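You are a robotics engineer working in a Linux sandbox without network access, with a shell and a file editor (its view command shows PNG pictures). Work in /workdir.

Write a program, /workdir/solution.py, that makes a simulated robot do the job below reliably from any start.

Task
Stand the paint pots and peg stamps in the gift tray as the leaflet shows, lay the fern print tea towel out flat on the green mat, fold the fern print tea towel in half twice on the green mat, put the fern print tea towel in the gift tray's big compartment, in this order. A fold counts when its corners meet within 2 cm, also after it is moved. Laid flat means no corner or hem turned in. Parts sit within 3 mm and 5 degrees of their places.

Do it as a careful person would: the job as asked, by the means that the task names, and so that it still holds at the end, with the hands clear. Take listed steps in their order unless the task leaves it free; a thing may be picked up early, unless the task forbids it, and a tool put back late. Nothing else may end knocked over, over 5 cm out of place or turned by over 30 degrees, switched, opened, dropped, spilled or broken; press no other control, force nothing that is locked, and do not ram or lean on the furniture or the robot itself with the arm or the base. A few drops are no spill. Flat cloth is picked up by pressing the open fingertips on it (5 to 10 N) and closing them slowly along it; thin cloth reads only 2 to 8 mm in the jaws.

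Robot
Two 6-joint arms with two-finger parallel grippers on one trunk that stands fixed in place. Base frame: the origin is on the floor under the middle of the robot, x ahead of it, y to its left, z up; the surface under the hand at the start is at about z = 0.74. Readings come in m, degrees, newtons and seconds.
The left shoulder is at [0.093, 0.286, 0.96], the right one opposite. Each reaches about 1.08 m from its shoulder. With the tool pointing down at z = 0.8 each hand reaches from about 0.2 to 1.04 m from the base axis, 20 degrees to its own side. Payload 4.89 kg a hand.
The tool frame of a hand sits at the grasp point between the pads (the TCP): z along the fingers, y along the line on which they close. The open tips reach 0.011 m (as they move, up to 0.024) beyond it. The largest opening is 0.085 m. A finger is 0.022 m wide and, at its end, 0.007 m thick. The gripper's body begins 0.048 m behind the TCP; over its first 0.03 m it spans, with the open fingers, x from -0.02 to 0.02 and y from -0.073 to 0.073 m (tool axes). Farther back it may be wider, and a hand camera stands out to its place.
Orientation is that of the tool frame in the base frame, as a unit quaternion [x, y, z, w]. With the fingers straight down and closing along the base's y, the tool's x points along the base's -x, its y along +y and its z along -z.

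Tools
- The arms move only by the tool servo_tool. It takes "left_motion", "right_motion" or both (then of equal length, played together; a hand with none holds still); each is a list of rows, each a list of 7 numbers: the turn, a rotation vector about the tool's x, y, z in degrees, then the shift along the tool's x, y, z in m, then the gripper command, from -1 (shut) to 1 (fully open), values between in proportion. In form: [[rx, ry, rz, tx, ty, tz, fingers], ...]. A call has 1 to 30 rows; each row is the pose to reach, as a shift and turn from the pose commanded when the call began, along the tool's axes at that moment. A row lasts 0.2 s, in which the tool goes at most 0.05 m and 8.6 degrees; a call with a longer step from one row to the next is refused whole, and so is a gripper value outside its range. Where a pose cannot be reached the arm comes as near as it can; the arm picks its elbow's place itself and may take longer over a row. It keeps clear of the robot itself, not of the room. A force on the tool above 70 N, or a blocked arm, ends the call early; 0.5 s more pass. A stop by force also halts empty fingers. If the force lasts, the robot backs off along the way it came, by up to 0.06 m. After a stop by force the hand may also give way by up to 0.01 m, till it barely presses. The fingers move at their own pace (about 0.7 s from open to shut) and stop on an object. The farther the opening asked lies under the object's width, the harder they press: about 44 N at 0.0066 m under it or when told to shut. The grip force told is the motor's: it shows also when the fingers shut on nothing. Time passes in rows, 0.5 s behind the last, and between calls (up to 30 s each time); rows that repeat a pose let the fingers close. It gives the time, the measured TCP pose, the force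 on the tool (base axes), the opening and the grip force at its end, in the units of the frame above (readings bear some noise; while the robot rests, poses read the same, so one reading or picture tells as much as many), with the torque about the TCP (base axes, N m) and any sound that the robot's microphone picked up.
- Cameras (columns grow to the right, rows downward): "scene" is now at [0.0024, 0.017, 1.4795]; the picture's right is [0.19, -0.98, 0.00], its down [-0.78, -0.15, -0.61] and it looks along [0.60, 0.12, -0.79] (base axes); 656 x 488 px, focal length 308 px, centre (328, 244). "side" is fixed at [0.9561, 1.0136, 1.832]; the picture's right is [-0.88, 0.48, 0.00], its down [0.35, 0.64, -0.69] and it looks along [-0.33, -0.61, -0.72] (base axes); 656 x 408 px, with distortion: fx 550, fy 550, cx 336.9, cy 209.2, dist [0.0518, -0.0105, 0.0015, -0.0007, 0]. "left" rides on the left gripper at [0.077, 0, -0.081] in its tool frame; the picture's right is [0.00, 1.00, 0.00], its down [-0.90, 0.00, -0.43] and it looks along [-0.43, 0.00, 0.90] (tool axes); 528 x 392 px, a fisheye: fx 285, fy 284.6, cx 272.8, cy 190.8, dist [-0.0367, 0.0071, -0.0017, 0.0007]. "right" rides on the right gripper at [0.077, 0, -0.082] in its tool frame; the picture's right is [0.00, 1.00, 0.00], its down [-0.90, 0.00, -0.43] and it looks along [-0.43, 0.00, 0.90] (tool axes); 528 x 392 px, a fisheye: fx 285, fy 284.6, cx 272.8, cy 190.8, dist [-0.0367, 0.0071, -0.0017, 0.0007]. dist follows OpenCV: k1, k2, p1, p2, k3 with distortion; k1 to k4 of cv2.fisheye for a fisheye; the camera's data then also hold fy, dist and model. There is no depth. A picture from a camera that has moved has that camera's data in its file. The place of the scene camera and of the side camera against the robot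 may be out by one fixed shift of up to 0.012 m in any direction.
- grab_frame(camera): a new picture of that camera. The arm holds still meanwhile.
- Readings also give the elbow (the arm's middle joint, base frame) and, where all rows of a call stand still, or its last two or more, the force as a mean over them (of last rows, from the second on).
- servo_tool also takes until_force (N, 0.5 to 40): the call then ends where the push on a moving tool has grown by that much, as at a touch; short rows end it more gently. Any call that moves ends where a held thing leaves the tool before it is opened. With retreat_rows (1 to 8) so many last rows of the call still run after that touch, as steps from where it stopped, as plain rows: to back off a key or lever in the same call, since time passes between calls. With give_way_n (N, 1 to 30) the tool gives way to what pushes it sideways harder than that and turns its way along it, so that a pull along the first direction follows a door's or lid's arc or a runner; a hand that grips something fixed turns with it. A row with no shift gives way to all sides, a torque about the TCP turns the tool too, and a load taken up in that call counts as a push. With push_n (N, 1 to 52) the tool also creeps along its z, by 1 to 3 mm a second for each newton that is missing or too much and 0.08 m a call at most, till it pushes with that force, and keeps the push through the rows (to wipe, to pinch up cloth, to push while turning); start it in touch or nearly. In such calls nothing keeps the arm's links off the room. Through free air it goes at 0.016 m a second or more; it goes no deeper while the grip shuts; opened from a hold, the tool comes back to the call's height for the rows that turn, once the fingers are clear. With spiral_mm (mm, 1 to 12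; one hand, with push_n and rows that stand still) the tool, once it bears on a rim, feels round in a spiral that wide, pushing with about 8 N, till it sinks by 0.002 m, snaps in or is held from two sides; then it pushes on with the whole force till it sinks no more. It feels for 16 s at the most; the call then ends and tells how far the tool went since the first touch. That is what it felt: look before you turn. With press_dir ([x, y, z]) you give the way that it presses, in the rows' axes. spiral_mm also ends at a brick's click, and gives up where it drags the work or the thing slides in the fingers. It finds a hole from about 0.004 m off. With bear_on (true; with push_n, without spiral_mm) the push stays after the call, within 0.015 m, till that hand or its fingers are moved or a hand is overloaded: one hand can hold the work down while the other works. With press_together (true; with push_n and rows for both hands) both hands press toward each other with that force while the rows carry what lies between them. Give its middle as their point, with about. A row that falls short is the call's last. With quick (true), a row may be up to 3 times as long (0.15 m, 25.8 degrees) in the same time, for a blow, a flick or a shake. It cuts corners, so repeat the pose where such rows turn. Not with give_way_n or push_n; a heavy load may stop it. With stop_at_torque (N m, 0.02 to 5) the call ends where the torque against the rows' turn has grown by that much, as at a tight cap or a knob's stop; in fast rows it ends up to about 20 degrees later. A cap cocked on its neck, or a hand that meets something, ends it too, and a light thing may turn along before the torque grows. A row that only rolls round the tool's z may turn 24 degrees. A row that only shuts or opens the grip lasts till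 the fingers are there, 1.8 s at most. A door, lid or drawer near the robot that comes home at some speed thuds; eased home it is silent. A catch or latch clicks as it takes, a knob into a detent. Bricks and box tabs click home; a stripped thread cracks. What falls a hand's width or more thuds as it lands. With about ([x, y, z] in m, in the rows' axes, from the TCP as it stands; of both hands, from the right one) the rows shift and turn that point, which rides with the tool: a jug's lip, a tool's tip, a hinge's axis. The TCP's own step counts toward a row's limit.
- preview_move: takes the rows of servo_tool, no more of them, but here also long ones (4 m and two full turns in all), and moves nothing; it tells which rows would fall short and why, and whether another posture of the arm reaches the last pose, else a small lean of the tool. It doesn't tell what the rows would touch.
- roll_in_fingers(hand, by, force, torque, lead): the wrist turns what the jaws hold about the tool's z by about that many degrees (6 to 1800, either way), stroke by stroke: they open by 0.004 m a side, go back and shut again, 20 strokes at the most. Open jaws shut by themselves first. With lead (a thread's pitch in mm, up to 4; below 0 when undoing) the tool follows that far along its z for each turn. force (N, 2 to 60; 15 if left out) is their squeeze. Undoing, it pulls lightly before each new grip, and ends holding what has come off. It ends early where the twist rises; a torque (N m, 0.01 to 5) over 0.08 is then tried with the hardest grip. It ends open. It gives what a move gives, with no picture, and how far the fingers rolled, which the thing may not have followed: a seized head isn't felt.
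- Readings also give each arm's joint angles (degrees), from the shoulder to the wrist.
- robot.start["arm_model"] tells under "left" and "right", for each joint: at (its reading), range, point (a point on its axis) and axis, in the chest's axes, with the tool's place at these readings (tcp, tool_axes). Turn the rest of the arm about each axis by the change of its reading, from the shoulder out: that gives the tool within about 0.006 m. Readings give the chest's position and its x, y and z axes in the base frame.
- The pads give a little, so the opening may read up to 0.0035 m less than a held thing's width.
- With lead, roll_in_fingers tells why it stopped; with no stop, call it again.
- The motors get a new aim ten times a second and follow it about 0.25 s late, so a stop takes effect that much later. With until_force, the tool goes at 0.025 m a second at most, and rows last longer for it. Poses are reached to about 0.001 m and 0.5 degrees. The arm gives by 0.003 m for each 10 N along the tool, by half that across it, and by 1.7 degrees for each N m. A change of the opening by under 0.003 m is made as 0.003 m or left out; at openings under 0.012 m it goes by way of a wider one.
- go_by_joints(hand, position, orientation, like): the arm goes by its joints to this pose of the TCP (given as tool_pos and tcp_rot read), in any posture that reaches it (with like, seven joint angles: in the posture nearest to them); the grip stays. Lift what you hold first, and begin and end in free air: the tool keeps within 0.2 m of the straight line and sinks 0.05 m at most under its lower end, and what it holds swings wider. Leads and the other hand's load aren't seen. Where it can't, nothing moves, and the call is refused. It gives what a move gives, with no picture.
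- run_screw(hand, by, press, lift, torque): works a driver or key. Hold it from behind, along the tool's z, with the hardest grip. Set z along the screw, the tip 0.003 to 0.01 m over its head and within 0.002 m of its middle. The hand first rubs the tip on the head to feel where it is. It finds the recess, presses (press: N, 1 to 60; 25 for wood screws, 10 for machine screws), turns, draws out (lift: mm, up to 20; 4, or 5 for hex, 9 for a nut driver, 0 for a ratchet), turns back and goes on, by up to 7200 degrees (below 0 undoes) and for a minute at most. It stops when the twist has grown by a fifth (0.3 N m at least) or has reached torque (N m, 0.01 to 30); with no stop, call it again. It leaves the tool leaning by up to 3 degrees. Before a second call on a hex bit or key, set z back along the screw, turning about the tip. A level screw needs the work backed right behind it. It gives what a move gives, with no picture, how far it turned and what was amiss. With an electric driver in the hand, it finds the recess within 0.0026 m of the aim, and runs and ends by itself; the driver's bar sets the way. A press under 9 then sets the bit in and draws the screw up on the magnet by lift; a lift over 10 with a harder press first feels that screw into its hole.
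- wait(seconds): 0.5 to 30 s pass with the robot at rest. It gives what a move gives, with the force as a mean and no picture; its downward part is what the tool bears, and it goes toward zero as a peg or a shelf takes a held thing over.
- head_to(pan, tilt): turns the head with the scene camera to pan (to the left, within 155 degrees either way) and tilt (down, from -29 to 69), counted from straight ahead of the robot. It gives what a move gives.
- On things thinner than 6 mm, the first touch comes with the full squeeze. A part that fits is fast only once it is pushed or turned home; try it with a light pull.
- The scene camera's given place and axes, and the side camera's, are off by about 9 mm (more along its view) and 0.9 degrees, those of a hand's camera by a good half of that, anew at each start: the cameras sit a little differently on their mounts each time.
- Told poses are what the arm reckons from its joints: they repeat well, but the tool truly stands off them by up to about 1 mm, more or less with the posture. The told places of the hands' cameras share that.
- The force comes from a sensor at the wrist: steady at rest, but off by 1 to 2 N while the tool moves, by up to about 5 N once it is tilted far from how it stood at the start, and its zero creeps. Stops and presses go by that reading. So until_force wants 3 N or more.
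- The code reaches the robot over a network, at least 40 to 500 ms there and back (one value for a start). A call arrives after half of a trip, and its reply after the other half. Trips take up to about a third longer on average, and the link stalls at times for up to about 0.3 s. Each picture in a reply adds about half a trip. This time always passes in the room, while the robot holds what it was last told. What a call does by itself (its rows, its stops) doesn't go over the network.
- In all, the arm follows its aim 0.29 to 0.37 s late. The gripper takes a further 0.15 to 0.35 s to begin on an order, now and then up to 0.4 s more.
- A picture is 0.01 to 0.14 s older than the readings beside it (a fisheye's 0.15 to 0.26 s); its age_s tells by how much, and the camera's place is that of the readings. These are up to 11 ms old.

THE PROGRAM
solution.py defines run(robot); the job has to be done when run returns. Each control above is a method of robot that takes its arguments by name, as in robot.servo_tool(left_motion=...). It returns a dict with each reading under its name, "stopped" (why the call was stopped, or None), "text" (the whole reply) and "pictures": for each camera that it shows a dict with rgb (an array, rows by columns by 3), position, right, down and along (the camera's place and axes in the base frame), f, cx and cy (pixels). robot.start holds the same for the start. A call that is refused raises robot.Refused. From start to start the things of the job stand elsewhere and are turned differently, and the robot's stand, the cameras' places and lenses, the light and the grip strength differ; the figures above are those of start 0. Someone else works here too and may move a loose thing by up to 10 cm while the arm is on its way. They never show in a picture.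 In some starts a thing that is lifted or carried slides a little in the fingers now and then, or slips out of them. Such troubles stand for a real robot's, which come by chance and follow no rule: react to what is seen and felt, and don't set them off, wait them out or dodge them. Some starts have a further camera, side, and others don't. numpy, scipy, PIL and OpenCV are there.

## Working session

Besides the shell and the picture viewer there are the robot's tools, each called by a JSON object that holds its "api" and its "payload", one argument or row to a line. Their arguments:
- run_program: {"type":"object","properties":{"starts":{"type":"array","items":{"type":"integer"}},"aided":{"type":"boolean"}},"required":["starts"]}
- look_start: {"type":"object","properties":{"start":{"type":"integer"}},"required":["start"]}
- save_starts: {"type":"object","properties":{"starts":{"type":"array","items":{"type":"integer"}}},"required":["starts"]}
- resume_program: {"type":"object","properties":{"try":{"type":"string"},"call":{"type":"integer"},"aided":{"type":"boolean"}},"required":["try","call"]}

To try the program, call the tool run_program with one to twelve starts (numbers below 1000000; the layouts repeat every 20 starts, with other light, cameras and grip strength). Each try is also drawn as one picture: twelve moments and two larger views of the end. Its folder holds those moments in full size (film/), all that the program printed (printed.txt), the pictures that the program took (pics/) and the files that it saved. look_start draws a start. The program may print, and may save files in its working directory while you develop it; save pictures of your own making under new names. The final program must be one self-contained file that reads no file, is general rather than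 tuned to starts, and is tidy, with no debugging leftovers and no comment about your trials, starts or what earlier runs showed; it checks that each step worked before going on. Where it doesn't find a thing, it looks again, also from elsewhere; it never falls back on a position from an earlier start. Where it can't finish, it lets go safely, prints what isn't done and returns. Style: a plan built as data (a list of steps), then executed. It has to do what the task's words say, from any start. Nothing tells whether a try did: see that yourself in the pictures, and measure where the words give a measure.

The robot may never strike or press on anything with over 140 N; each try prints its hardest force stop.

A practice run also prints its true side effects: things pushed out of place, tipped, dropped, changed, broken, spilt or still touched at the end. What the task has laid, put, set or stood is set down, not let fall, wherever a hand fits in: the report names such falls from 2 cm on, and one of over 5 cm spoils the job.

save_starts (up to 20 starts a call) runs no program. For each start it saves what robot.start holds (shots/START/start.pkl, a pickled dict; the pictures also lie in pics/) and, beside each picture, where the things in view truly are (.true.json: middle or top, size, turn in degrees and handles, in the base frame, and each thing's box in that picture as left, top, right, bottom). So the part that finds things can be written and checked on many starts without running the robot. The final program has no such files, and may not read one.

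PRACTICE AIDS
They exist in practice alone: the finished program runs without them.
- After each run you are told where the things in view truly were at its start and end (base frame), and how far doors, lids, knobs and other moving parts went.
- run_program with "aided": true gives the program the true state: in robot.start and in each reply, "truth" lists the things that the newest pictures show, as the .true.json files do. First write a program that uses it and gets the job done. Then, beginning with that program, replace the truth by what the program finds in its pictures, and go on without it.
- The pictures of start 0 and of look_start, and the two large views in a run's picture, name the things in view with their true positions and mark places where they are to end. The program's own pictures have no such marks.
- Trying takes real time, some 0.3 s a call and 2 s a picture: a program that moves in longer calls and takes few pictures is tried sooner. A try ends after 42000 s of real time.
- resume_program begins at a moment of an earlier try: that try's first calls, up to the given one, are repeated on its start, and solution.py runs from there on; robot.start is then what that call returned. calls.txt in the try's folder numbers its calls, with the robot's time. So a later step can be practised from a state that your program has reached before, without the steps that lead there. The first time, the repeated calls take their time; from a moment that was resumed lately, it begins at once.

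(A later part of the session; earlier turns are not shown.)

{"api": "run_program", "payload": {
  "starts": [120,121,123,124,127,129,130,132,133,135,136,138]
}}

```text
start 120: the program ran to its end; ended at 939 s after 498 calls; force stops 0; side effects: none; picture: runs/086_start120/film.png
truly, at the start (base frame, m): gift tray middle [0.612, 0.49, 0.754], turned -98.0 degrees; teal fabric paint pot middle [0.612, -0.24, 0.771], turned -87.0 degrees; yellow fabric paint pot middle [0.47, -0.307, 0.771], turned 51.0 degrees; pink fabric paint pot middle [0.711, -0.329, 0.771], turned -5.0 degrees; blue fabric paint pot middle [0.679, -0.273, 0.771], turned -115.0 degrees; green peg stamp middle [0.555, -0.323, 0.771], turned 93.0 degrees; red peg stamp middle [0.611, -0.309, 0.771], turned 152.0 degrees; black peg stamp middle [0.55, -0.244, 0.771], turned 173.0 degrees; fern print tea towel middle [0.574, -0.001, 0.761], its own corners [[0.685, 0.059, 0.75], [0.612, -0.033, 0.741], [0.479, -0.048, 0.741], [0.48, 0.116, 0.744]], 24% lying open; green mat top [0.575, 0.07, 0.74], turned -90.0 degrees; gift tray's big compartment top [0.552, 0.498, 0.745], turned -98.0 degrees; small parts board middle [0.584, -0.282, 0.744], turned -87.0 degrees
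truly, at the end (base frame, m): gift tray middle [0.612, 0.49, 0.754], turned -98.0 degrees; teal fabric paint pot middle [0.747, 0.561, 0.767], turned -84.0 degrees; yellow fabric paint pot middle [0.738, 0.502, 0.767], turned 90.0 degrees; pink fabric paint pot middle [0.731, 0.443, 0.767], turned 39.0 degrees; blue fabric paint pot middle [0.722, 0.382, 0.767], turned -70.0 degrees; green peg stamp middle [0.685, 0.54, 0.767], turned 94.0 degrees; red peg stamp middle [0.674, 0.481, 0.767], turned -177.0 degrees; black peg stamp middle [0.667, 0.421, 0.767], turned -157.0 degrees; fern print tea towel middle [0.561, 0.497, 0.75], its own corners [[0.506, 0.603, 0.746], [0.519, 0.616, 0.753], [0.505, 0.611, 0.749], [0.504, 0.61, 0.747]], 26% lying open; green mat top [0.575, 0.07, 0.74], turned -90.0 degrees; gift tray's big compartment top [0.552, 0.498, 0.745], turned -98.0 degrees; small parts board middle [0.584, -0.282, 0.744], turned -87.0 degrees
Done at 13 s: find the mat and the tray.
Done at 84 s: stand the teal pot in its hole.
Done at 134 s: stand the yellow pot in its hole.
Done at 186 s: stand the pink pot in its hole.
Done at 236 s: stand the blue pot in its hole.
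Done at 288 s: stand the green stamp in its hole.
Done at 333 s: stand the red stamp in its hole.
Done at 379 s: stand the black stamp in its hole.
Done at 381 s: check that every part sits in its hole.
the towel isn't in the fingers; looking again
Done at 747 s: lay the towel out flat on the mat.
Done at 809 s: fold the towel in half.
Done at 861 s: fold the towel in half again.
Done at 886 s: turn the towel's open end to the table's edge.
Done at 890 s: find the tray again.
Done at 937 s: put the towel in the big compartment.
Done at 939 s: take the hands away.
The job is done.

start 121: the program ran to its end; ended at 992 s after 553 calls; force stops 0; side effects: none; picture: runs/086_start121/film.png
truly, at the start (base frame, m): gift tray middle [0.741, 0.354, 0.754], turned -82.0 degrees; teal fabric paint pot middle [0.872, -0.479, 0.771], turned -79.0 degrees; yellow fabric paint pot middle [0.606, -0.507, 0.758], turned 84.0 degrees; pink fabric paint pot middle [0.614, -0.401, 0.758], turned -90.0 degrees; blue fabric paint pot middle [0.802, -0.499, 0.771], turned 179.0 degrees; green peg stamp middle [0.753, -0.48, 0.771], turned 90.0 degrees; red peg stamp middle [0.877, -0.412, 0.771], turned -120.0 degrees; black peg stamp middle [0.776, -0.392, 0.771], turned -137.0 degrees; fern print tea towel middle [0.816, -0.126, 0.76], its own corners [[0.923, -0.08, 0.748], [0.858, -0.169, 0.741], [0.746, -0.212, 0.741], [0.753, 0.009, 0.741]], 24% lying open; green mat top [0.775, -0.08, 0.74], turned -90.0 degrees; gift tray's big compartment top [0.682, 0.346, 0.745], turned -82.0 degrees
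truly, at the end (base frame, m): gift tray middle [0.741, 0.354, 0.754], turned -82.0 degrees; teal fabric paint pot middle [0.852, 0.46, 0.767], turned -80.0 degrees; yellow fabric paint pot middle [0.861, 0.401, 0.767], turned 155.0 degrees; pink fabric paint pot middle [0.869, 0.342, 0.767], turned -58.0 degrees; blue fabric paint pot middle [0.877, 0.282, 0.767], turned 129.0 degrees; green peg stamp middle [0.797, 0.423, 0.767], turned 90.0 degrees; red peg stamp middle [0.805, 0.363, 0.767], turned -150.0 degrees; black peg stamp middle [0.814, 0.303, 0.767], turned -165.0 degrees; fern print tea towel middle [0.689, 0.348, 0.749], its own corners [[0.61, 0.449, 0.746], [0.609, 0.433, 0.752], [0.605, 0.437, 0.75], [0.602, 0.446, 0.747]], 26% lying open; green mat top [0.775, -0.08, 0.74], turned -90.0 degrees; gift tray's big compartment top [0.682, 0.346, 0.745], turned -82.0 degrees; small parts board middle [0.785, -0.44, 0.744], turned -90.0 degrees
Done at 14 s: find the mat and the tray.
Done at 79 s: stand the teal pot in its hole.
Done at 190 s: stand the yellow pot in its hole.
Done at 258 s: stand the pink pot in its hole.
Done at 304 s: stand the blue pot in its hole.
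Done at 350 s: stand the green stamp in its hole.
Done at 399 s: stand the red stamp in its hole.
Done at 445 s: stand the black stamp in its hole.
Done at 449 s: check that every part sits in its hole.
Done at 808 s: lay the towel out flat on the mat.
Done at 869 s: fold the towel in half.
Done at 912 s: fold the towel in half again.
Done at 936 s: turn the towel's open end to the table's edge.
Done at 942 s: find the tray again.
Done at 991 s: put the towel in the big compartment.
Done at 992 s: take the hands away.
The job is done.

start 123: the program ran to its end; ended at 2272 s after 1075 calls; force stops 0; side effects: none; picture: runs/086_start123/film.png
truly, at the start (base frame, m): gift tray middle [0.825, 0.397, 0.754], turned 77.0 degrees; teal fabric paint pot middle [0.816, -0.381, 0.771], turned 148.0 degrees; yellow fabric paint pot middle [0.669, -0.448, 0.771], turned -160.0 degrees; pink fabric paint pot middle [0.606, -0.352, 0.758], turned -85.0 degrees; blue fabric paint pot middle [0.883, -0.424, 0.771], turned -89.0 degrees; green peg stamp middle [0.818, -0.463, 0.771], turned -152.0 degrees; red peg stamp middle [0.882, -0.344, 0.771], turned 131.0 degrees; black peg stamp middle [0.748, -0.386, 0.771], turned -92.0 degrees; fern print tea towel middle [0.816, -0.076, 0.76], its own corners [[0.923, -0.03, 0.748], [0.858, -0.119, 0.741], [0.746, -0.162, 0.741], [0.753, 0.059, 0.741]], 24% lying open; green mat top [0.775, -0.03, 0.74], turned -90.0 degrees; gift tray's big compartment top [0.884, 0.383, 0.745], turned 77.0 degrees
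truly, at the end (base frame, m): gift tray middle [0.825, 0.397, 0.754], turned 77.0 degrees; teal fabric paint pot middle [0.684, 0.337, 0.767], turned 148.0 degrees; yellow fabric paint pot middle [0.698, 0.395, 0.767], turned -130.0 degrees; pink fabric paint pot middle [0.71, 0.453, 0.767], turned -57.0 degrees; blue fabric paint pot middle [0.724, 0.513, 0.767], turned -59.0 degrees; green peg stamp middle [0.751, 0.353, 0.767], turned -153.0 degrees; red peg stamp middle [0.764, 0.411, 0.767], turned 176.0 degrees; black peg stamp middle [0.777, 0.47, 0.767], turned -37.0 degrees; fern print tea towel middle [0.895, 0.388, 0.749], its own corners [[0.851, 0.5, 0.76], [0.874, 0.491, 0.746], [0.856, 0.51, 0.748], [0.851, 0.501, 0.759]], 26% lying open; green mat top [0.775, -0.03, 0.74], turned -90.0 degrees; gift tray's big compartment top [0.884, 0.383, 0.745], turned 77.0 degrees; small parts board middle [0.787, -0.385, 0.744], turned -89.0 degrees
Done at 15 s: find the mat and the tray.
Done at 73 s: stand the teal pot in its hole.
Done at 127 s: stand the yellow pot in its hole.
Done at 204 s: stand the pink pot in its hole.
Done at 261 s: stand the blue pot in its hole.
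Done at 313 s: stand the green stamp in its hole.
Done at 373 s: stand the red stamp in its hole.
Done at 441 s: stand the black stamp in its hole.
Done at 444 s: check that every part sits in its hole.
the fingers didn't get hold of the towel; looking again
the towel isn't in the fingers; looking again
the towel isn't in the fingers; looking again
Done at 1182 s: lay the towel out flat on the mat.
Couldn't fold the towel in half: the corners of the fold don't meet.
the fingers didn't get hold of the towel; looking again
the towel isn't in the fingers; looking again
Done at 2064 s: lay the towel out flat on the mat.
Done at 2135 s: fold the towel in half.
Done at 2188 s: fold the towel in half again.
Done at 2216 s: turn the towel's open end to the table's edge.
Done at 2220 s: find the tray again.
Done at 2269 s: put the towel in the big compartment.
Done at 2272 s: take the hands away.
The job is done.

start 124: the program ran to its end; ended at 2253 s after 1695 calls; force stops 0; side effects: none; picture: runs/086_start124/film.png
truly, at the start (base frame, m): gift tray middle [0.587, 0.496, 0.754], turned -75.0 degrees; teal fabric paint pot middle [0.572, -0.236, 0.771], turned -7.0 degrees; yellow fabric paint pot middle [0.462, -0.217, 0.771], turned -4.0 degrees; pink fabric paint pot middle [0.615, -0.414, 0.758], turned -3.0 degrees; blue fabric paint pot middle [0.68, -0.33, 0.771], turned -90.0 degrees; green peg stamp middle [0.564, -0.349, 0.771], turned -86.0 degrees; red peg stamp middle [0.68, -0.25, 0.771], turned 130.0 degrees; black peg stamp middle [0.611, -0.308, 0.771], turned -166.0 degrees; fern print tea towel middle [0.616, 0.024, 0.76], its own corners [[0.723, 0.07, 0.748], [0.658, -0.019, 0.741], [0.546, -0.062, 0.741], [0.553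, 0.159, 0.741]], 24% lying open; green mat top [0.575, 0.07, 0.74], turned -90.0 degrees; gift tray's big compartment top [0.529, 0.48, 0.745], turned -75.0 degrees; small parts board middle [0.585, -0.29, 0.744], turned -90.0 degrees; gift set leaflet middle [0.93, 0.107, 0.873], turned -89.0 degrees
truly, at the end (base frame, m): gift tray middle [0.587, 0.496, 0.754], turned -75.0 degrees; teal fabric paint pot middle [0.684, 0.616, 0.767], turned -8.0 degrees; yellow fabric paint pot middle [0.7, 0.558, 0.767], turned -38.0 degrees; pink fabric paint pot middle [0.63, -0.477, 0.758], turned -157.0 degrees; blue fabric paint pot middle [0.68, -0.33, 0.771], turned -90.0 degrees; green peg stamp middle [0.564, -0.349, 0.771], turned -87.0 degrees; red peg stamp middle [0.68, -0.25, 0.771], turned 130.0 degrees; black peg stamp middle [0.611, -0.308, 0.771], turned -166.0 degrees; fern print tea towel middle [0.616, 0.024, 0.76], its own corners [[0.723, 0.07, 0.748], [0.658, -0.019, 0.741], [0.546, -0.062, 0.741], [0.553, 0.159, 0.741]], 24% lying open; green mat top [0.575, 0.07, 0.74], turned -90.0 degrees; gift tray's big compartment top [0.53, 0.48, 0.745], turned -75.0 degrees; small parts board middle [0.585, -0.29, 0.744], turned -90.0 degrees; gift set leaflet middle [0.93, 0.107, 0.873], turned -89.0 degrees
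e way to the pink pot is blocked; looking again
the way to the pink pot is blocked; looking again
the way to the pink pot is blocked; looking again
the way to the pink pot is blocked; looking again
the way to the pink pot is blocked; looking again
Couldn't stand the pink pot in its hole: the pink pot isn't in its hole.
the way to the pink pot is blocked; looking again
the way to the pink pot is blocked; looking again
the way to the pink pot is blocked; looking again
the way to the pink pot is blocked; looking again
the way to the pink pot is blocked; looking again
the way to the pink pot is blocked; looking again
the way to the pink pot is blocked; looking again
the way to the pink pot is blocked; looking again
the way to the pink pot is blocked; looking again
the way to the pink pot is blocked; looking again
the way to the pink pot is blocked; looking again
the way to the pink pot is blocked; looking again
the way to the pink pot is blocked; looking again
the way to the pink pot is blocked; looking again
the way to the pink pot is blocked; looking again
the way to the pink pot is blocked; looking again
Couldn't stand the pink pot in its hole: the pink pot isn't in its hole.
the way to the pink pot is blocked; looking again
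the way to the pink pot is blocked; looking again
the way to the pink pot is blocked; looking again
the way to the pink pot is blocked; looking again
the way to the pink pot is blocked; looking again
the way to the pink pot is blocked; looking again
the way to the pink pot is blocked; looking again
the way to the pink pot is blocked; looking again
the way to the pink pot is blocked; looking again
the way to the pink pot is blocked; looking again
the way to the pink pot is blocked; looking again
the way to the pink pot is blocked; looking again
the way to the pink pot is blocked; looking again
the way to the pink pot is blocked; looking again
the way to the pink pot is blocked; looking again
the way to the pink pot is blocked; looking again
Couldn't stand the pink pot in its hole: the pink pot isn't in its hole.
Not done: stand the pink pot in its hole; stand the blue pot in its hole; stand the green stamp in its hole; stand the red stamp in its hole; stand the black stamp in its hole; check that every part sits in its hole; lay the towel out flat on the mat; fold the towel in half; fold the towel in half again; turn the towel's open end to the table's edge; find the tray again; put the towel in the big compartment; take the hands away.

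start 127: the program ran to its end; ended at 1248 s after 609 calls; force stops 0; side effects: none; picture: runs/086_start127/film.png
truly, at the start (base frame, m): gift tray middle [0.734, 0.566, 0.754], turned 127.0 degrees; teal fabric paint pot middle [0.715, -0.302, 0.771], turned -99.0 degrees; yellow fabric paint pot middle [0.58, -0.334, 0.771], turned -135.0 degrees; pink fabric paint pot middle [0.577, -0.232, 0.771], turned -84.0 degrees; blue fabric paint pot middle [0.761, -0.367, 0.771], turned 17.0 degrees; green peg stamp middle [0.657, -0.354, 0.771], turned -16.0 degrees; red peg stamp middle [0.761, -0.235, 0.771], turned -138.0 degrees; black peg stamp middle [0.656, -0.263, 0.771], turned 1.0 degrees; fern print tea towel middle [0.668, 0.006, 0.758], its own corners [[0.771, 0.07, 0.753], [0.707, -0.028, 0.741], [0.635, -0.099, 0.741], [0.66, 0.118, 0.765]], 26% lying open; green mat top [0.675, 0.07, 0.74], turned -90.0 degrees; gift tray's big compartment top [0.782, 0.601, 0.745], turned 127.0 degrees; small parts board middle [0.685, -0.29, 0.744], turned -90.0 degrees
truly, at the end (base frame, m): gift tray middle [0.734, 0.566, 0.754], turned 127.0 degrees; teal fabric paint pot middle [0.688, 0.419, 0.767], turned -99.0 degrees; yellow fabric paint pot middle [0.653, 0.467, 0.767], turned -150.0 degrees; pink fabric paint pot middle [0.618, 0.516, 0.767], turned -98.0 degrees; blue fabric paint pot middle [0.581, 0.564, 0.767], turned 2.0 degrees; green peg stamp middle [0.72, 0.479, 0.767], turned -60.0 degrees; red peg stamp middle [0.683, 0.528, 0.767], turned -138.0 degrees; black peg stamp middle [0.648, 0.575, 0.767], turned 1.0 degrees; fern print tea towel middle [0.794, 0.609, 0.75], its own corners [[0.679, 0.657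, 0.761], [0.683, 0.655, 0.746], [0.675, 0.652, 0.748], [0.676, 0.656, 0.754]], 24% lying open; green mat top [0.675, 0.07, 0.74], turned -90.0 degrees; gift tray's big compartment top [0.782, 0.602, 0.745], turned 127.0 degrees; small parts board middle [0.685, -0.29, 0.744], turned -90.0 degrees
Done at 15 s: find the mat and the tray.
Done at 84 s: stand the teal pot in its hole.
Done at 135 s: stand the yellow pot in its hole.
Done at 190 s: stand the pink pot in its hole.
Done at 244 s: stand the blue pot in its hole.
Done at 306 s: stand the green stamp in its hole.
Done at 361 s: stand the red stamp in its hole.
Done at 417 s: stand the black stamp in its hole.
Done at 420 s: check that every part sits in its hole.
the fingers didn't get hold of the towel; looking again
Done at 1036 s: lay the towel out flat on the mat.
Done at 1104 s: fold the towel in half.
Done at 1162 s: fold the towel in half again.
Done at 1190 s: turn the towel's open end to the table's edge.
Done at 1194 s: find the tray again.
Done at 1245 s: put the towel in the big compartment.
Done at 1248 s: take the hands away.
The job is done.

start 129: the program ran to its end; ended at 1001 s after 447 calls; force stops 0; side effects: none; picture: runs/086_start129/film.png
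truly, at the start (base frame, m): gift tray middle [0.792, 0.438, 0.754], turned -167.0 degrees; teal fabric paint pot middle [0.762, -0.37, 0.771], turned -98.0 degrees; yellow fabric paint pot middle [0.628, -0.432, 0.771], turned -98.0 degrees; pink fabric paint pot middle [0.652, -0.273, 0.758], turned 174.0 degrees; blue fabric paint pot middle [0.816, -0.458, 0.771], turned -98.0 degrees; green peg stamp middle [0.742, -0.459, 0.771], turned 49.0 degrees; red peg stamp middle [0.827, -0.378, 0.771], turned 122.0 degrees; black peg stamp middle [0.701, -0.361, 0.771], turned 162.0 degrees; fern print tea towel middle [0.766, -0.076, 0.76], its own corners [[0.873, -0.03, 0.748], [0.808, -0.119, 0.741], [0.696, -0.162, 0.741], [0.703, 0.059, 0.741]], 24% lying open; green mat top [0.725, -0.03, 0.74], turned -90.0 degrees; gift tray's big compartment top [0.779, 0.497, 0.745], turned -167.0 degrees; small parts board middle [0.727, -0.405, 0.744], turned -98.0 degrees
truly, at the end (base frame, m): gift tray middle [0.792, 0.439, 0.754], turned -168.0 degrees; teal fabric paint pot middle [0.905, 0.338, 0.767], turned -92.0 degrees; yellow fabric paint pot middle [0.848, 0.325, 0.767], turned -96.0 degrees; pink fabric paint pot middle [0.79, 0.312, 0.767], turned 130.0 degrees; blue fabric paint pot middle [0.731, 0.299, 0.767], turned -100.0 degrees; green peg stamp middle [0.864, 0.389, 0.767], turned 33.0 degrees; red peg stamp middle [0.805, 0.377, 0.767], turned 107.0 degrees; black peg stamp middle [0.747, 0.364, 0.767], turned 155.0 degrees; fern print tea towel middle [0.779, 0.504, 0.749], its own corners [[0.696, 0.421, 0.746], [0.69, 0.417, 0.753], [0.687, 0.415, 0.747], [0.694, 0.414, 0.748]], 26% lying open; green mat top [0.725, -0.03, 0.74], turned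 -90.0 degrees; gift tray's big compartment top [0.779, 0.497, 0.745], turned -168.0 degrees; small parts board middle [0.727, -0.405, 0.744], turned -98.0 degrees
Done at 16 s: find the mat and the tray.
Done at 100 s: stand the teal pot in its hole.
Done at 162 s: stand the yellow pot in its hole.
Done at 239 s: stand the pink pot in its hole.
Done at 294 s: stand the blue pot in its hole.
Done at 354 s: stand the green stamp in its hole.
Done at 418 s: stand the red stamp in its hole.
Done at 477 s: stand the black stamp in its hole.
Done at 480 s: check that every part sits in its hole.
Done at 778 s: lay the towel out flat on the mat.
Done at 850 s: fold the towel in half.
Done at 908 s: fold the towel in half again.
Done at 937 s: turn the towel's open end to the table's edge.
Done at 941 s: find the tray again.
Done at 998 s: put the towel in the big compartment.
Done at 1001 s: take the hands away.
The job is done.

start 130: the program ran to its end; ended at 1021 s after 549 calls; force stops 0; side effects: none; picture: runs/086_start130/film.png
truly, at the start (base frame, m): gift tray middle [0.739, 0.5, 0.754], turned 75.0 degrees; teal fabric paint pot middle [0.663, -0.291, 0.771], turned -103.0 degrees; yellow fabric paint pot middle [0.514, -0.197, 0.758], turned -167.0 degrees; pink fabric paint pot middle [0.456, -0.307, 0.758], turned 104.0 degrees; blue fabric paint pot middle [0.722, -0.367, 0.771], turned -60.0 degrees; green peg stamp middle [0.61, -0.352, 0.771], turned 98.0 degrees; red peg stamp middle [0.729, -0.295, 0.771], turned -90.0 degrees; black peg stamp middle [0.6, -0.272, 0.771], turned 178.0 degrees; fern print tea towel middle [0.666, 0.024, 0.76], its own corners [[0.773, 0.07, 0.748], [0.708, -0.019, 0.741], [0.596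, -0.062, 0.741], [0.603, 0.159, 0.741]], 24% lying open; green mat top [0.625, 0.07, 0.74], turned -90.0 degrees; gift tray's big compartment top [0.797, 0.485, 0.745], turned 75.0 degrees; small parts board middle [0.637, -0.308, 0.744], turned -82.0 degrees
truly, at the end (base frame, m): gift tray middle [0.739, 0.5, 0.754], turned 75.0 degrees; teal fabric paint pot middle [0.596, 0.445, 0.767], turned -100.0 degrees; yellow fabric paint pot middle [0.612, 0.504, 0.767], turned 0.0 degrees; pink fabric paint pot middle [0.626, 0.561, 0.767], turned 149.0 degrees; blue fabric paint pot middle [0.641, 0.619, 0.767], turned -31.0 degrees; green peg stamp middle [0.661, 0.458, 0.767], turned 94.0 degrees; red peg stamp middle [0.676, 0.517, 0.767], turned -53.0 degrees; black peg stamp middle [0.692, 0.575, 0.767], turned -36.0 degrees; fern print tea towel middle [0.804, 0.485, 0.749], its own corners [[0.766, 0.597, 0.746], [0.763, 0.603, 0.755], [0.766, 0.61, 0.747], [0.761, 0.602, 0.748]], 26% lying open; green mat top [0.625, 0.07, 0.74], turned -90.0 degrees; gift tray's big compartment top [0.797, 0.485, 0.745], turned 75.0 degrees; small parts board middle [0.637, -0.308, 0.744], turned -82.0 degrees
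Done at 13 s: find the mat and the tray.
Done at 70 s: stand the teal pot in its hole.
the yellow pot didn't get there; looking again
Done at 163 s: stand the yellow pot in its hole.
the pink pot didn't get there; looking again
the pink pot didn't get there; looking again
Done at 310 s: stand the pink pot in its hole.
Done at 364 s: stand the blue pot in its hole.
Done at 416 s: stand the green stamp in its hole.
Done at 474 s: stand the red stamp in its hole.
the black stamp didn't get there; looking again
Done at 571 s: stand the black stamp in its hole.
Done at 582 s: check that every part sits in its hole.
Done at 828 s: lay the towel out flat on the mat.
Done at 890 s: fold the towel in half.
Done at 941 s: fold the towel in half again.
Done at 967 s: turn the towel's open end to the table's edge.
Done at 973 s: find the tray again.
Done at 1018 s: put the towel in the big compartment.
Done at 1021 s: take the hands away.
The job is done.

start 132: the program ran to its end; ended at 1236 s after 568 calls; force stops 0; side effects: none; picture: runs/086_start132/film.png
truly, at the start (base frame, m): gift tray middle [0.718, 0.428, 0.754], turned -72.0 degrees; teal fabric paint pot middle [0.705, -0.341, 0.771], turned -172.0 degrees; yellow fabric paint pot middle [0.58, -0.443, 0.771], turned 87.0 degrees; pink fabric paint pot middle [0.573, -0.315, 0.771], turned 14.0 degrees; blue fabric paint pot middle [0.774, -0.351, 0.771], turned -33.0 degrees; green peg stamp middle [0.65, -0.383, 0.771], turned 15.0 degrees; red peg stamp middle [0.653, -0.459, 0.771], turned -174.0 degrees; black peg stamp middle [0.717, -0.433, 0.771], turned 82.0 degrees; fern print tea towel middle [0.716, -0.076, 0.76], its own corners [[0.823, -0.03, 0.748], [0.758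, -0.119, 0.741], [0.646, -0.162, 0.741], [0.653, 0.059, 0.741]], 24% lying open; green mat top [0.675, -0.03, 0.74], turned -90.0 degrees; gift tray's big compartment top [0.661, 0.409, 0.745], turned -72.0 degrees; small parts board middle [0.685, -0.39, 0.744], turned -90.0 degrees
truly, at the end (base frame, m): gift tray middle [0.719, 0.428, 0.754], turned -72.0 degrees; teal fabric paint pot middle [0.81, 0.552, 0.767], turned -171.0 degrees; yellow fabric paint pot middle [0.828, 0.495, 0.767], turned 57.0 degrees; pink fabric paint pot middle [0.846, 0.438, 0.767], turned -17.0 degrees; blue fabric paint pot middle [0.864, 0.38, 0.767], turned -64.0 degrees; green peg stamp middle [0.761, 0.505, 0.767], turned 14.0 degrees; red peg stamp middle [0.78, 0.447, 0.767], turned 142.0 degrees; black peg stamp middle [0.798, 0.39, 0.767], turned 36.0 degrees; fern print tea towel middle [0.669, 0.415, 0.749], its own corners [[0.575, 0.49, 0.746], [0.574, 0.495, 0.754], [0.571, 0.495, 0.751], [0.57, 0.491, 0.751]], 26% lying open; green mat top [0.675, -0.03, 0.74], turned -90.0 degrees; gift tray's big compartment top [0.661, 0.409, 0.745], turned -72.0 degrees; small parts board middle [0.685, -0.39, 0.744], turned -90.0 degrees
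Done at 16 s: find the mat and the tray.
Done at 89 s: stand the teal pot in its hole.
Done at 148 s: stand the yellow pot in its hole.
Done at 202 s: stand the pink pot in its hole.
Done at 260 s: stand the blue pot in its hole.
Done at 318 s: stand the green stamp in its hole.
Done at 382 s: stand the red stamp in its hole.
Done at 440 s: stand the black stamp in its hole.
Done at 443 s: check that every part sits in its hole.
the towel isn't in the fingers; looking again
the towel isn't where it was; looking again
Done at 1028 s: lay the towel out flat on the mat.
Done at 1096 s: fold the towel in half.
Done at 1147 s: fold the towel in half again.
Done at 1177 s: turn the towel's open end to the table's edge.
Done at 1181 s: find the tray again.
Done at 1233 s: put the towel in the big compartment.
Done at 1236 s: take the hands away.
The job is done.

start 133: the program ran to its end; ended at 2629 s after 1308 calls; force stops 0; side effects: none; picture: runs/086_start133/film.png
truly, at the start (base frame, m): gift tray middle [0.581, 0.391, 0.754], turned -178.0 degrees; teal fabric paint pot middle [0.615, -0.35, 0.771], turned -90.0 degrees; yellow fabric paint pot middle [0.467, -0.427, 0.771], turned -171.0 degrees; pink fabric paint pot middle [0.409, -0.327, 0.758], turned 93.0 degrees; blue fabric paint pot middle [0.634, -0.424, 0.771], turned -102.0 degrees; green peg stamp middle [0.553, -0.43, 0.771], turned 90.0 degrees; red peg stamp middle [0.68, -0.35, 0.771], turned 130.0 degrees; black peg stamp middle [0.553, -0.35, 0.771], turned 170.0 degrees; fern print tea towel middle [0.616, -0.076, 0.76], its own corners [[0.723, -0.03, 0.748], [0.658, -0.119, 0.741], [0.546, -0.162, 0.741], [0.553, 0.059, 0.741]], 24% lying open; green mat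 top [0.575, -0.03, 0.74], turned -90.0 degrees; gift tray's big compartment top [0.579, 0.451, 0.745], turned -178.0 degrees; small parts board middle [0.585, -0.39, 0.744], turned -90.0 degrees; gift set leaflet middle [0.9, -0.067, 0.873], turned -95.0 degrees
truly, at the end (base frame, m): gift tray middle [0.581, 0.392, 0.754], turned -178.0 degrees; teal fabric paint pot middle [0.675, 0.271, 0.767], turned -89.0 degrees; yellow fabric paint pot middle [0.615, 0.269, 0.767], turned -171.0 degrees; pink fabric paint pot middle [0.555, 0.267, 0.767], turned 130.0 degrees; blue fabric paint pot middle [0.496, 0.266, 0.767], turned -99.0 degrees; green peg stamp middle [0.643, 0.331, 0.767], turned 90.0 degrees; red peg stamp middle [0.583, 0.328, 0.767], turned 118.0 degrees; black peg stamp middle [0.523, 0.327, 0.767], turned 171.0 degrees; fern print tea towel middle [0.539, -0.027, 0.744], its own corners [[0.392, -0.23, 0.762], [0.408, 0.185, 0.744], [0.665, 0.187, 0.741], [0.651, -0.193, 0.741]], 87% lying open; green mat top [0.575, -0.03, 0.74], turned -90.0 degrees; gift tray's big compartment top [0.579, 0.452, 0.745], turned -178.0 degrees; small parts board middle [0.585, -0.39, 0.744], turned -90.0 degrees
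Done at 14 s: find the mat and the tray.
Done at 77 s: stand the teal pot in its hole.
Done at 128 s: stand the yellow pot in its hole.
Done at 199 s: stand the pink pot in its hole.
Done at 253 s: stand the blue pot in its hole.
Done at 305 s: stand the green stamp in its hole.
Done at 362 s: stand the red stamp in its hole.
Done at 421 s: stand the black stamp in its hole.
Done at 424 s: check that every part sits in its hole.
Done at 694 s: lay the towel out flat on the mat.
Done at 761 s: fold the towel in half.
Done at 814 s: fold the towel in half again.
Done at 844 s: turn the towel's open end to the table's edge.
Done at 847 s: find the tray again.
Couldn't put the towel in the big compartment: the folds have shifted.
the towel isn't where it was; looking again
the towel isn't in the fingers; looking again
the towel isn't where it was; looking again
no corner of the towel is within reach; looking again
no corner of the towel is within reach; looking again
no corner of the towel is within reach; looking again
a hand doesn't get to the towel; looking again
the fingers didn't get hold of the towel; looking again
the towel isn't in the fingers; looking again
the fingers didn't get hold of the towel; looking again
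the fingers didn't get hold of the towel; looking again
a hand doesn't get to the towel; looking again
the fingers didn't get hold of the towel; looking again
a hand doesn't get to the towel; looking again
the fingers didn't get hold of the towel; looking again
a hand doesn't get to the towel; looking again
the fingers didn't get hold of the towel; looking again
the fingers didn't get hold of the towel; looking again
the fingers didn't get hold of the towel; looking again
Couldn't lay the towel out flat on the mat: the towel doesn't lie flat.
Not done: lay the towel out flat on the mat; fold the towel in half; fold the towel in half again; turn the towel's open end to the table's edge; find the tray again; put the towel in the big compartment; take the hands away.

start 135: the program ran to its end; ended at 1735 s after 824 calls; force stops 0; side effects: none; picture: runs/086_start135/film.png
truly, at the start (base frame, m): gift tray middle [0.541, 0.496, 0.754], turned -178.0 degrees; teal fabric paint pot middle [0.617, -0.233, 0.771], turned -92.0 degrees; yellow fabric paint pot middle [0.475, -0.291, 0.771], turned 63.0 degrees; pink fabric paint pot middle [0.475, -0.391, 0.758], turned -179.0 degrees; blue fabric paint pot middle [0.651, -0.35, 0.771], turned 94.0 degrees; green peg stamp middle [0.555, -0.329, 0.771], turned 77.0 degrees; red peg stamp middle [0.682, -0.234, 0.771], turned 128.0 degrees; black peg stamp middle [0.558, -0.245, 0.771], turned 150.0 degrees; fern print tea towel middle [0.616, 0.024, 0.76], its own corners [[0.723, 0.07, 0.748], [0.658, -0.019, 0.741], [0.546, -0.062, 0.741], [0.553, 0.159, 0.741]], 24% lying open; green mat top [0.575, 0.07, 0.74], turned -90.0 degrees; gift tray's big compartment top [0.539, 0.556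, 0.745], turned -178.0 degrees; small parts board middle [0.586, -0.272, 0.744], turned -92.0 degrees; gift set leaflet middle [0.938, 0.167, 0.873], turned -77.0 degrees
truly, at the end (base frame, m): gift tray middle [0.543, 0.503, 0.754], turned -180.0 degrees; teal fabric paint pot middle [0.634, 0.38, 0.767], turned -70.0 degrees; yellow fabric paint pot middle [0.573, 0.38, 0.767], turned 61.0 degrees; pink fabric paint pot middle [0.514, 0.38, 0.767], turned 4.0 degrees; blue fabric paint pot middle [0.454, 0.379, 0.767], turned 92.0 degrees; green peg stamp middle [0.604, 0.44, 0.767], turned 75.0 degrees; red peg stamp middle [0.544, 0.439, 0.767], turned 131.0 degrees; black peg stamp middle [0.484, 0.439, 0.767], turned 150.0 degrees; fern print tea towel middle [0.545, 0.561, 0.75], its own corners [[0.662, 0.621, 0.756], [0.636, 0.634, 0.747], [0.651, 0.619, 0.746], [0.649, 0.63, 0.751]], 26% lying open; green mat top [0.575, 0.07, 0.74], turned -90.0 degrees; gift tray's big compartment top [0.543, 0.563, 0.745], turned -180.0 degrees; small parts board middle [0.586, -0.272, 0.744], turned -92.0 degrees
Done at 15 s: find the mat and the tray.
the teal pot didn't get there; looking again
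Done at 129 s: stand the teal pot in its hole.
Done at 185 s: stand the yellow pot in its hole.
Done at 260 s: stand the pink pot in its hole.
Done at 316 s: stand the blue pot in its hole.
Done at 372 s: stand the green stamp in its hole.
Done at 428 s: stand the red stamp in its hole.
Done at 479 s: stand the black stamp in its hole.
Done at 481 s: check that every part sits in its hole.
the towel isn't in the fingers; looking again
the towel isn't in the fingers; looking again
the towel isn't in the fingers; looking again
Done at 1519 s: lay the towel out flat on the mat.
Done at 1587 s: fold the towel in half.
Done at 1643 s: fold the towel in half again.
Done at 1672 s: turn the towel's open end to the table's edge.
Done at 1676 s: find the tray again.
Done at 1732 s: put the towel in the big compartment.
Done at 1735 s: take the hands away.
The job is done.

start 136: the program ran to its end; ended at 1100 s after 555 calls; force stops 0; side effects: none; picture: runs/086_start136/film.png
truly, at the start (base frame, m): gift tray middle [0.744, 0.445, 0.754], turned 140.0 degrees; teal fabric paint pot middle [0.715, -0.35, 0.771], turned -90.0 degrees; yellow fabric paint pot middle [0.624, -0.426, 0.771], turned -98.0 degrees; pink fabric paint pot middle [0.509, -0.315, 0.758], turned 94.0 degrees; blue fabric paint pot middle [0.753, -0.445, 0.771], turned -170.0 degrees; green peg stamp middle [0.693, -0.436, 0.771], turned 154.0 degrees; red peg stamp middle [0.78, -0.35, 0.771], turned 130.0 degrees; black peg stamp middle [0.654, -0.334, 0.771], turned 167.0 degrees; fern print tea towel middle [0.716, -0.076, 0.76], its own corners [[0.823, -0.03, 0.748], [0.758, -0.119, 0.741], [0.646, -0.162, 0.741], [0.653, 0.059, 0.741]], 24% lying open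; green mat top [0.675, -0.03, 0.74], turned -90.0 degrees; gift tray's big compartment top [0.783, 0.491, 0.745], turned 140.0 degrees; small parts board middle [0.685, -0.39, 0.744], turned -90.0 degrees
truly, at the end (base frame, m): gift tray middle [0.744, 0.445, 0.754], turned 140.0 degrees; teal fabric paint pot middle [0.735, 0.292, 0.767], turned -90.0 degrees; yellow fabric paint pot middle [0.688, 0.331, 0.767], turned -98.0 degrees; pink fabric paint pot middle [0.642, 0.37, 0.767], turned 45.0 degrees; blue fabric paint pot middle [0.596, 0.408, 0.767], turned -170.0 degrees; green peg stamp middle [0.749, 0.357, 0.767], turned 138.0 degrees; red peg stamp middle [0.704, 0.397, 0.767], turned 117.0 degrees; black peg stamp middle [0.659, 0.434, 0.767], turned 153.0 degrees; fern print tea towel middle [0.787, 0.497, 0.749], its own corners [[0.668, 0.514, 0.746], [0.664, 0.516, 0.753], [0.659, 0.515, 0.751], [0.663, 0.513, 0.75]], 26% lying open; green mat top [0.675, -0.03, 0.74], turned -90.0 degrees; gift tray's big compartment top [0.783, 0.491, 0.745], turned 140.0 degrees; small parts board middle [0.685, -0.39, 0.744], turned -90.0 degrees
Done at 13 s: find the mat and the tray.
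Done at 78 s: stand the teal pot in its hole.
Done at 125 s: stand the yellow pot in its hole.
Done at 191 s: stand the pink pot in its hole.
Done at 242 s: stand the blue pot in its hole.
Done at 308 s: stand the green stamp in its hole.
Done at 360 s: stand the red stamp in its hole.
Done at 421 s: stand the black stamp in its hole.
Done at 423 s: check that every part sits in its hole.
the towel isn't in the fingers; looking again
Done at 890 s: lay the towel out flat on the mat.
Done at 954 s: fold the towel in half.
Done at 1008 s: fold the towel in half again.
Done at 1035 s: turn the towel's open end to the table's edge.
Done at 1038 s: find the tray again.
Done at 1097 s: put the towel in the big compartment.
Done at 1100 s: take the hands away.
The job is done.

start 138: the program ran to its end; ended at 1195 s after 564 calls; force stops 0; side effects: none; picture: runs/086_start138/film.png
truly, at the start (base frame, m): gift tray middle [0.708, 0.36, 0.754], turned -86.0 degrees; teal fabric paint pot middle [0.715, -0.4, 0.771], turned -90.0 degrees; yellow fabric paint pot middle [0.598, -0.47, 0.771], turned -37.0 degrees; pink fabric paint pot middle [0.511, -0.397, 0.758], turned -92.0 degrees; blue fabric paint pot middle [0.718, -0.452, 0.771], turned 87.0 degrees; green peg stamp middle [0.691, -0.508, 0.771], turned -92.0 degrees; red peg stamp middle [0.78, -0.4, 0.771], turned 130.0 degrees; black peg stamp middle [0.653, -0.4, 0.771], turned 170.0 degrees; fern print tea towel middle [0.67, -0.13, 0.759], its own corners [[0.783, -0.069, 0.755], [0.721, -0.169, 0.741], [0.631, -0.229, 0.741], [0.614, -0.003, 0.741]], 26% lying open; green mat top [0.675, -0.08, 0.74], turned -90.0 degrees; gift tray's big compartment top [0.649, 0.356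, 0.745], turned -86.0 degrees; small parts board middle [0.685, -0.44, 0.744], turned -90.0 degrees
truly, at the end (base frame, m): gift tray middle [0.708, 0.36, 0.754], turned -86.0 degrees; teal fabric paint pot middle [0.826, 0.46, 0.767], turned -91.0 degrees; yellow fabric paint pot middle [0.83, 0.4, 0.767], turned -82.0 degrees; pink fabric paint pot middle [0.835, 0.341, 0.767], turned -135.0 degrees; blue fabric paint pot middle [0.84, 0.281, 0.767], turned 42.0 degrees; green peg stamp middle [0.768, 0.425, 0.767], turned -92.0 degrees; red peg stamp middle [0.773, 0.365, 0.767], turned 100.0 degrees; black peg stamp middle [0.778, 0.306, 0.767], turned 141.0 degrees; fern print tea towel middle [0.658, 0.359, 0.749], its own corners [[0.584, 0.454, 0.746], [0.586, 0.459, 0.753], [0.58, 0.459, 0.75], [0.58, 0.457, 0.749]], 26% lying open; green mat top [0.675, -0.08, 0.74], turned -90.0 degrees; gift tray's big compartment top [0.649, 0.356, 0.745], turned -86.0 degrees; small parts board middle [0.685, -0.44, 0.744], turned -90.0 degrees
Done at 14 s: find the mat and the tray.
Done at 84 s: stand the teal pot in its hole.
Done at 140 s: stand the yellow pot in its hole.
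Done at 220 s: stand the pink pot in its hole.
Done at 272 s: stand the blue pot in its hole.
Done at 326 s: stand the green stamp in its hole.
Done at 381 s: stand the red stamp in its hole.
Done at 434 s: stand the black stamp in its hole.
Done at 436 s: check that every part sits in its hole.
the towel isn't in the fingers; looking again
the towel isn't in the fingers; looking again
Done at 984 s: lay the towel out flat on the mat.
Done at 1053 s: fold the towel in half.
Done at 1111 s: fold the towel in half again.
Done at 1139 s: turn the towel's open end to the table's edge.
Done at 1143 s: find the tray again.
Done at 1193 s: put the towel in the big compartment.
Done at 1195 s: take the hands away.
The job is done.
```

```bash
cd /workdir; ls runs/086_start123; ls runs/086_start123/pics | head -5; ls runs/086_start123/pics | wc -l; cat runs/086_start123/pics/$(ls runs/086_start123/pics | grep json | tail -1); cat > dev/cd.py <<'E'
import sys, json, numpy as np
for line in sys.stdin:
    if not line.strip(): continue
    n, c = line.split(' ', 1); C = np.array(json.loads(c)) * 1000; D = np.linalg.norm(C[:, None] - C, axis=2); P = np.linalg.norm(C[:, None, :2] - C[:, :2], axis=2)
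    print(n, f"max {D.max():.0f} planar {P.max():.0f}", {'abcd'[i] + 'abcd'[j]: int(round(D[i, j])) for i in range(4) for j in range(i + 1, 4)})
E
python dev/cd.py <<'E'
120 [[0.506, 0.603, 0.746], [0.519, 0.616, 0.753], [0.505, 0.611, 0.749], [0.504, 0.61, 0.747]]
121 [[0.61, 0.449, 0.746], [0.609, 0.433, 0.752], [0.605, 0.437, 0.75], [0.602, 0.446, 0.747]]
123 [[0.851, 0.5, 0.76], [0.874, 0.491, 0.746], [0.856, 0.51, 0.748], [0.851, 0.501, 0.759]]
127 [[0.679, 0.657, 0.761], [0.683, 0.655, 0.746], [0.675, 0.652, 0.748], [0.676, 0.656, 0.754]]
129 [[0.696, 0.421, 0.746], [0.69, 0.417, 0.753], [0.687, 0.415, 0.747], [0.694, 0.414, 0.748]]
130 [[0.766, 0.597, 0.746], [0.763, 0.603, 0.755], [0.766, 0.61, 0.747], [0.761, 0.602, 0.748]]
132 [[0.575, 0.49, 0.746], [0.574, 0.495, 0.754], [0.571, 0.495, 0.751], [0.57, 0.491, 0.751]]
135 [[0.662, 0.621, 0.756], [0.636, 0.634, 0.747], [0.651, 0.619, 0.746], [0.649, 0.63, 0.751]]
136 [[0.668, 0.514, 0.746], [0.664, 0.516, 0.753], [0.659, 0.515, 0.751], [0.663, 0.513, 0.75]]
138 [[0.584, 0.454, 0.746], [0.586, 0.459, 0.753], [0.58, 0.459, 0.75], [0.58, 0.457, 0.749]]
E
```

```text
calls.txt
film
film.png
pics
printed.txt
solution.py
000_left.json
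000_left.png
000_right.json
000_right.png
000_scene.json
470
{"position": [0.5949, 0.0712, 1.1412], "right": [-0.0012, 1.0, 0.0032], "down": [0.7936, -0.001, 0.6085], "along": [0.6085, 0.0033, -0.7936], "f": 285.0, "cx": 272.8, "cy": 190.8, "fy": 284.6, "dist": [-0.0367, 0.0071, -0.0017, 0.0007], "model": "fisheye", "age_s": 0.23}120 max 20 planar 18 {'ab': 20, 'ac': 9, 'ad': 7, 'bc': 15, 'bd': 17, 'cd': 2}
121 max 17 planar 16 {'ab': 17, 'ac': 14, 'ad': 9, 'bc': 6, 'bd': 16, 'cd': 10}
123 max 28 planar 26 {'ab': 28, 'ac': 16, 'ad': 1, 'bc': 26, 'bd': 28, 'cd': 15}
127 max 16 planar 9 {'ab': 16, 'ac': 14, 'ad': 8, 'bc': 9, 'bd': 11, 'cd': 7}
129 max 11 planar 11 {'ab': 10, 'ac': 11, 'ad': 8, 'bc': 7, 'bd': 7, 'cd': 7}
130 max 13 planar 13 {'ab': 11, 'ac': 13, 'ad': 7, 'bc': 11, 'bd': 7, 'cd': 9}
132 max 9 planar 6 {'ab': 9, 'ac': 8, 'ad': 7, 'bc': 4, 'bd': 6, 'cd': 4}
135 max 30 planar 29 {'ab': 30, 'ac': 15, 'ad': 17, 'bc': 21, 'bd': 14, 'cd': 12}
136 max 10 planar 9 {'ab': 8, 'ac': 10, 'ad': 6, 'bc': 5, 'bd': 4, 'cd': 5}
138 max 9 planar 6 {'ab': 9, 'ac': 8, 'ad': 6, 'bc': 7, 'bd': 7, 'cd': 2}
```

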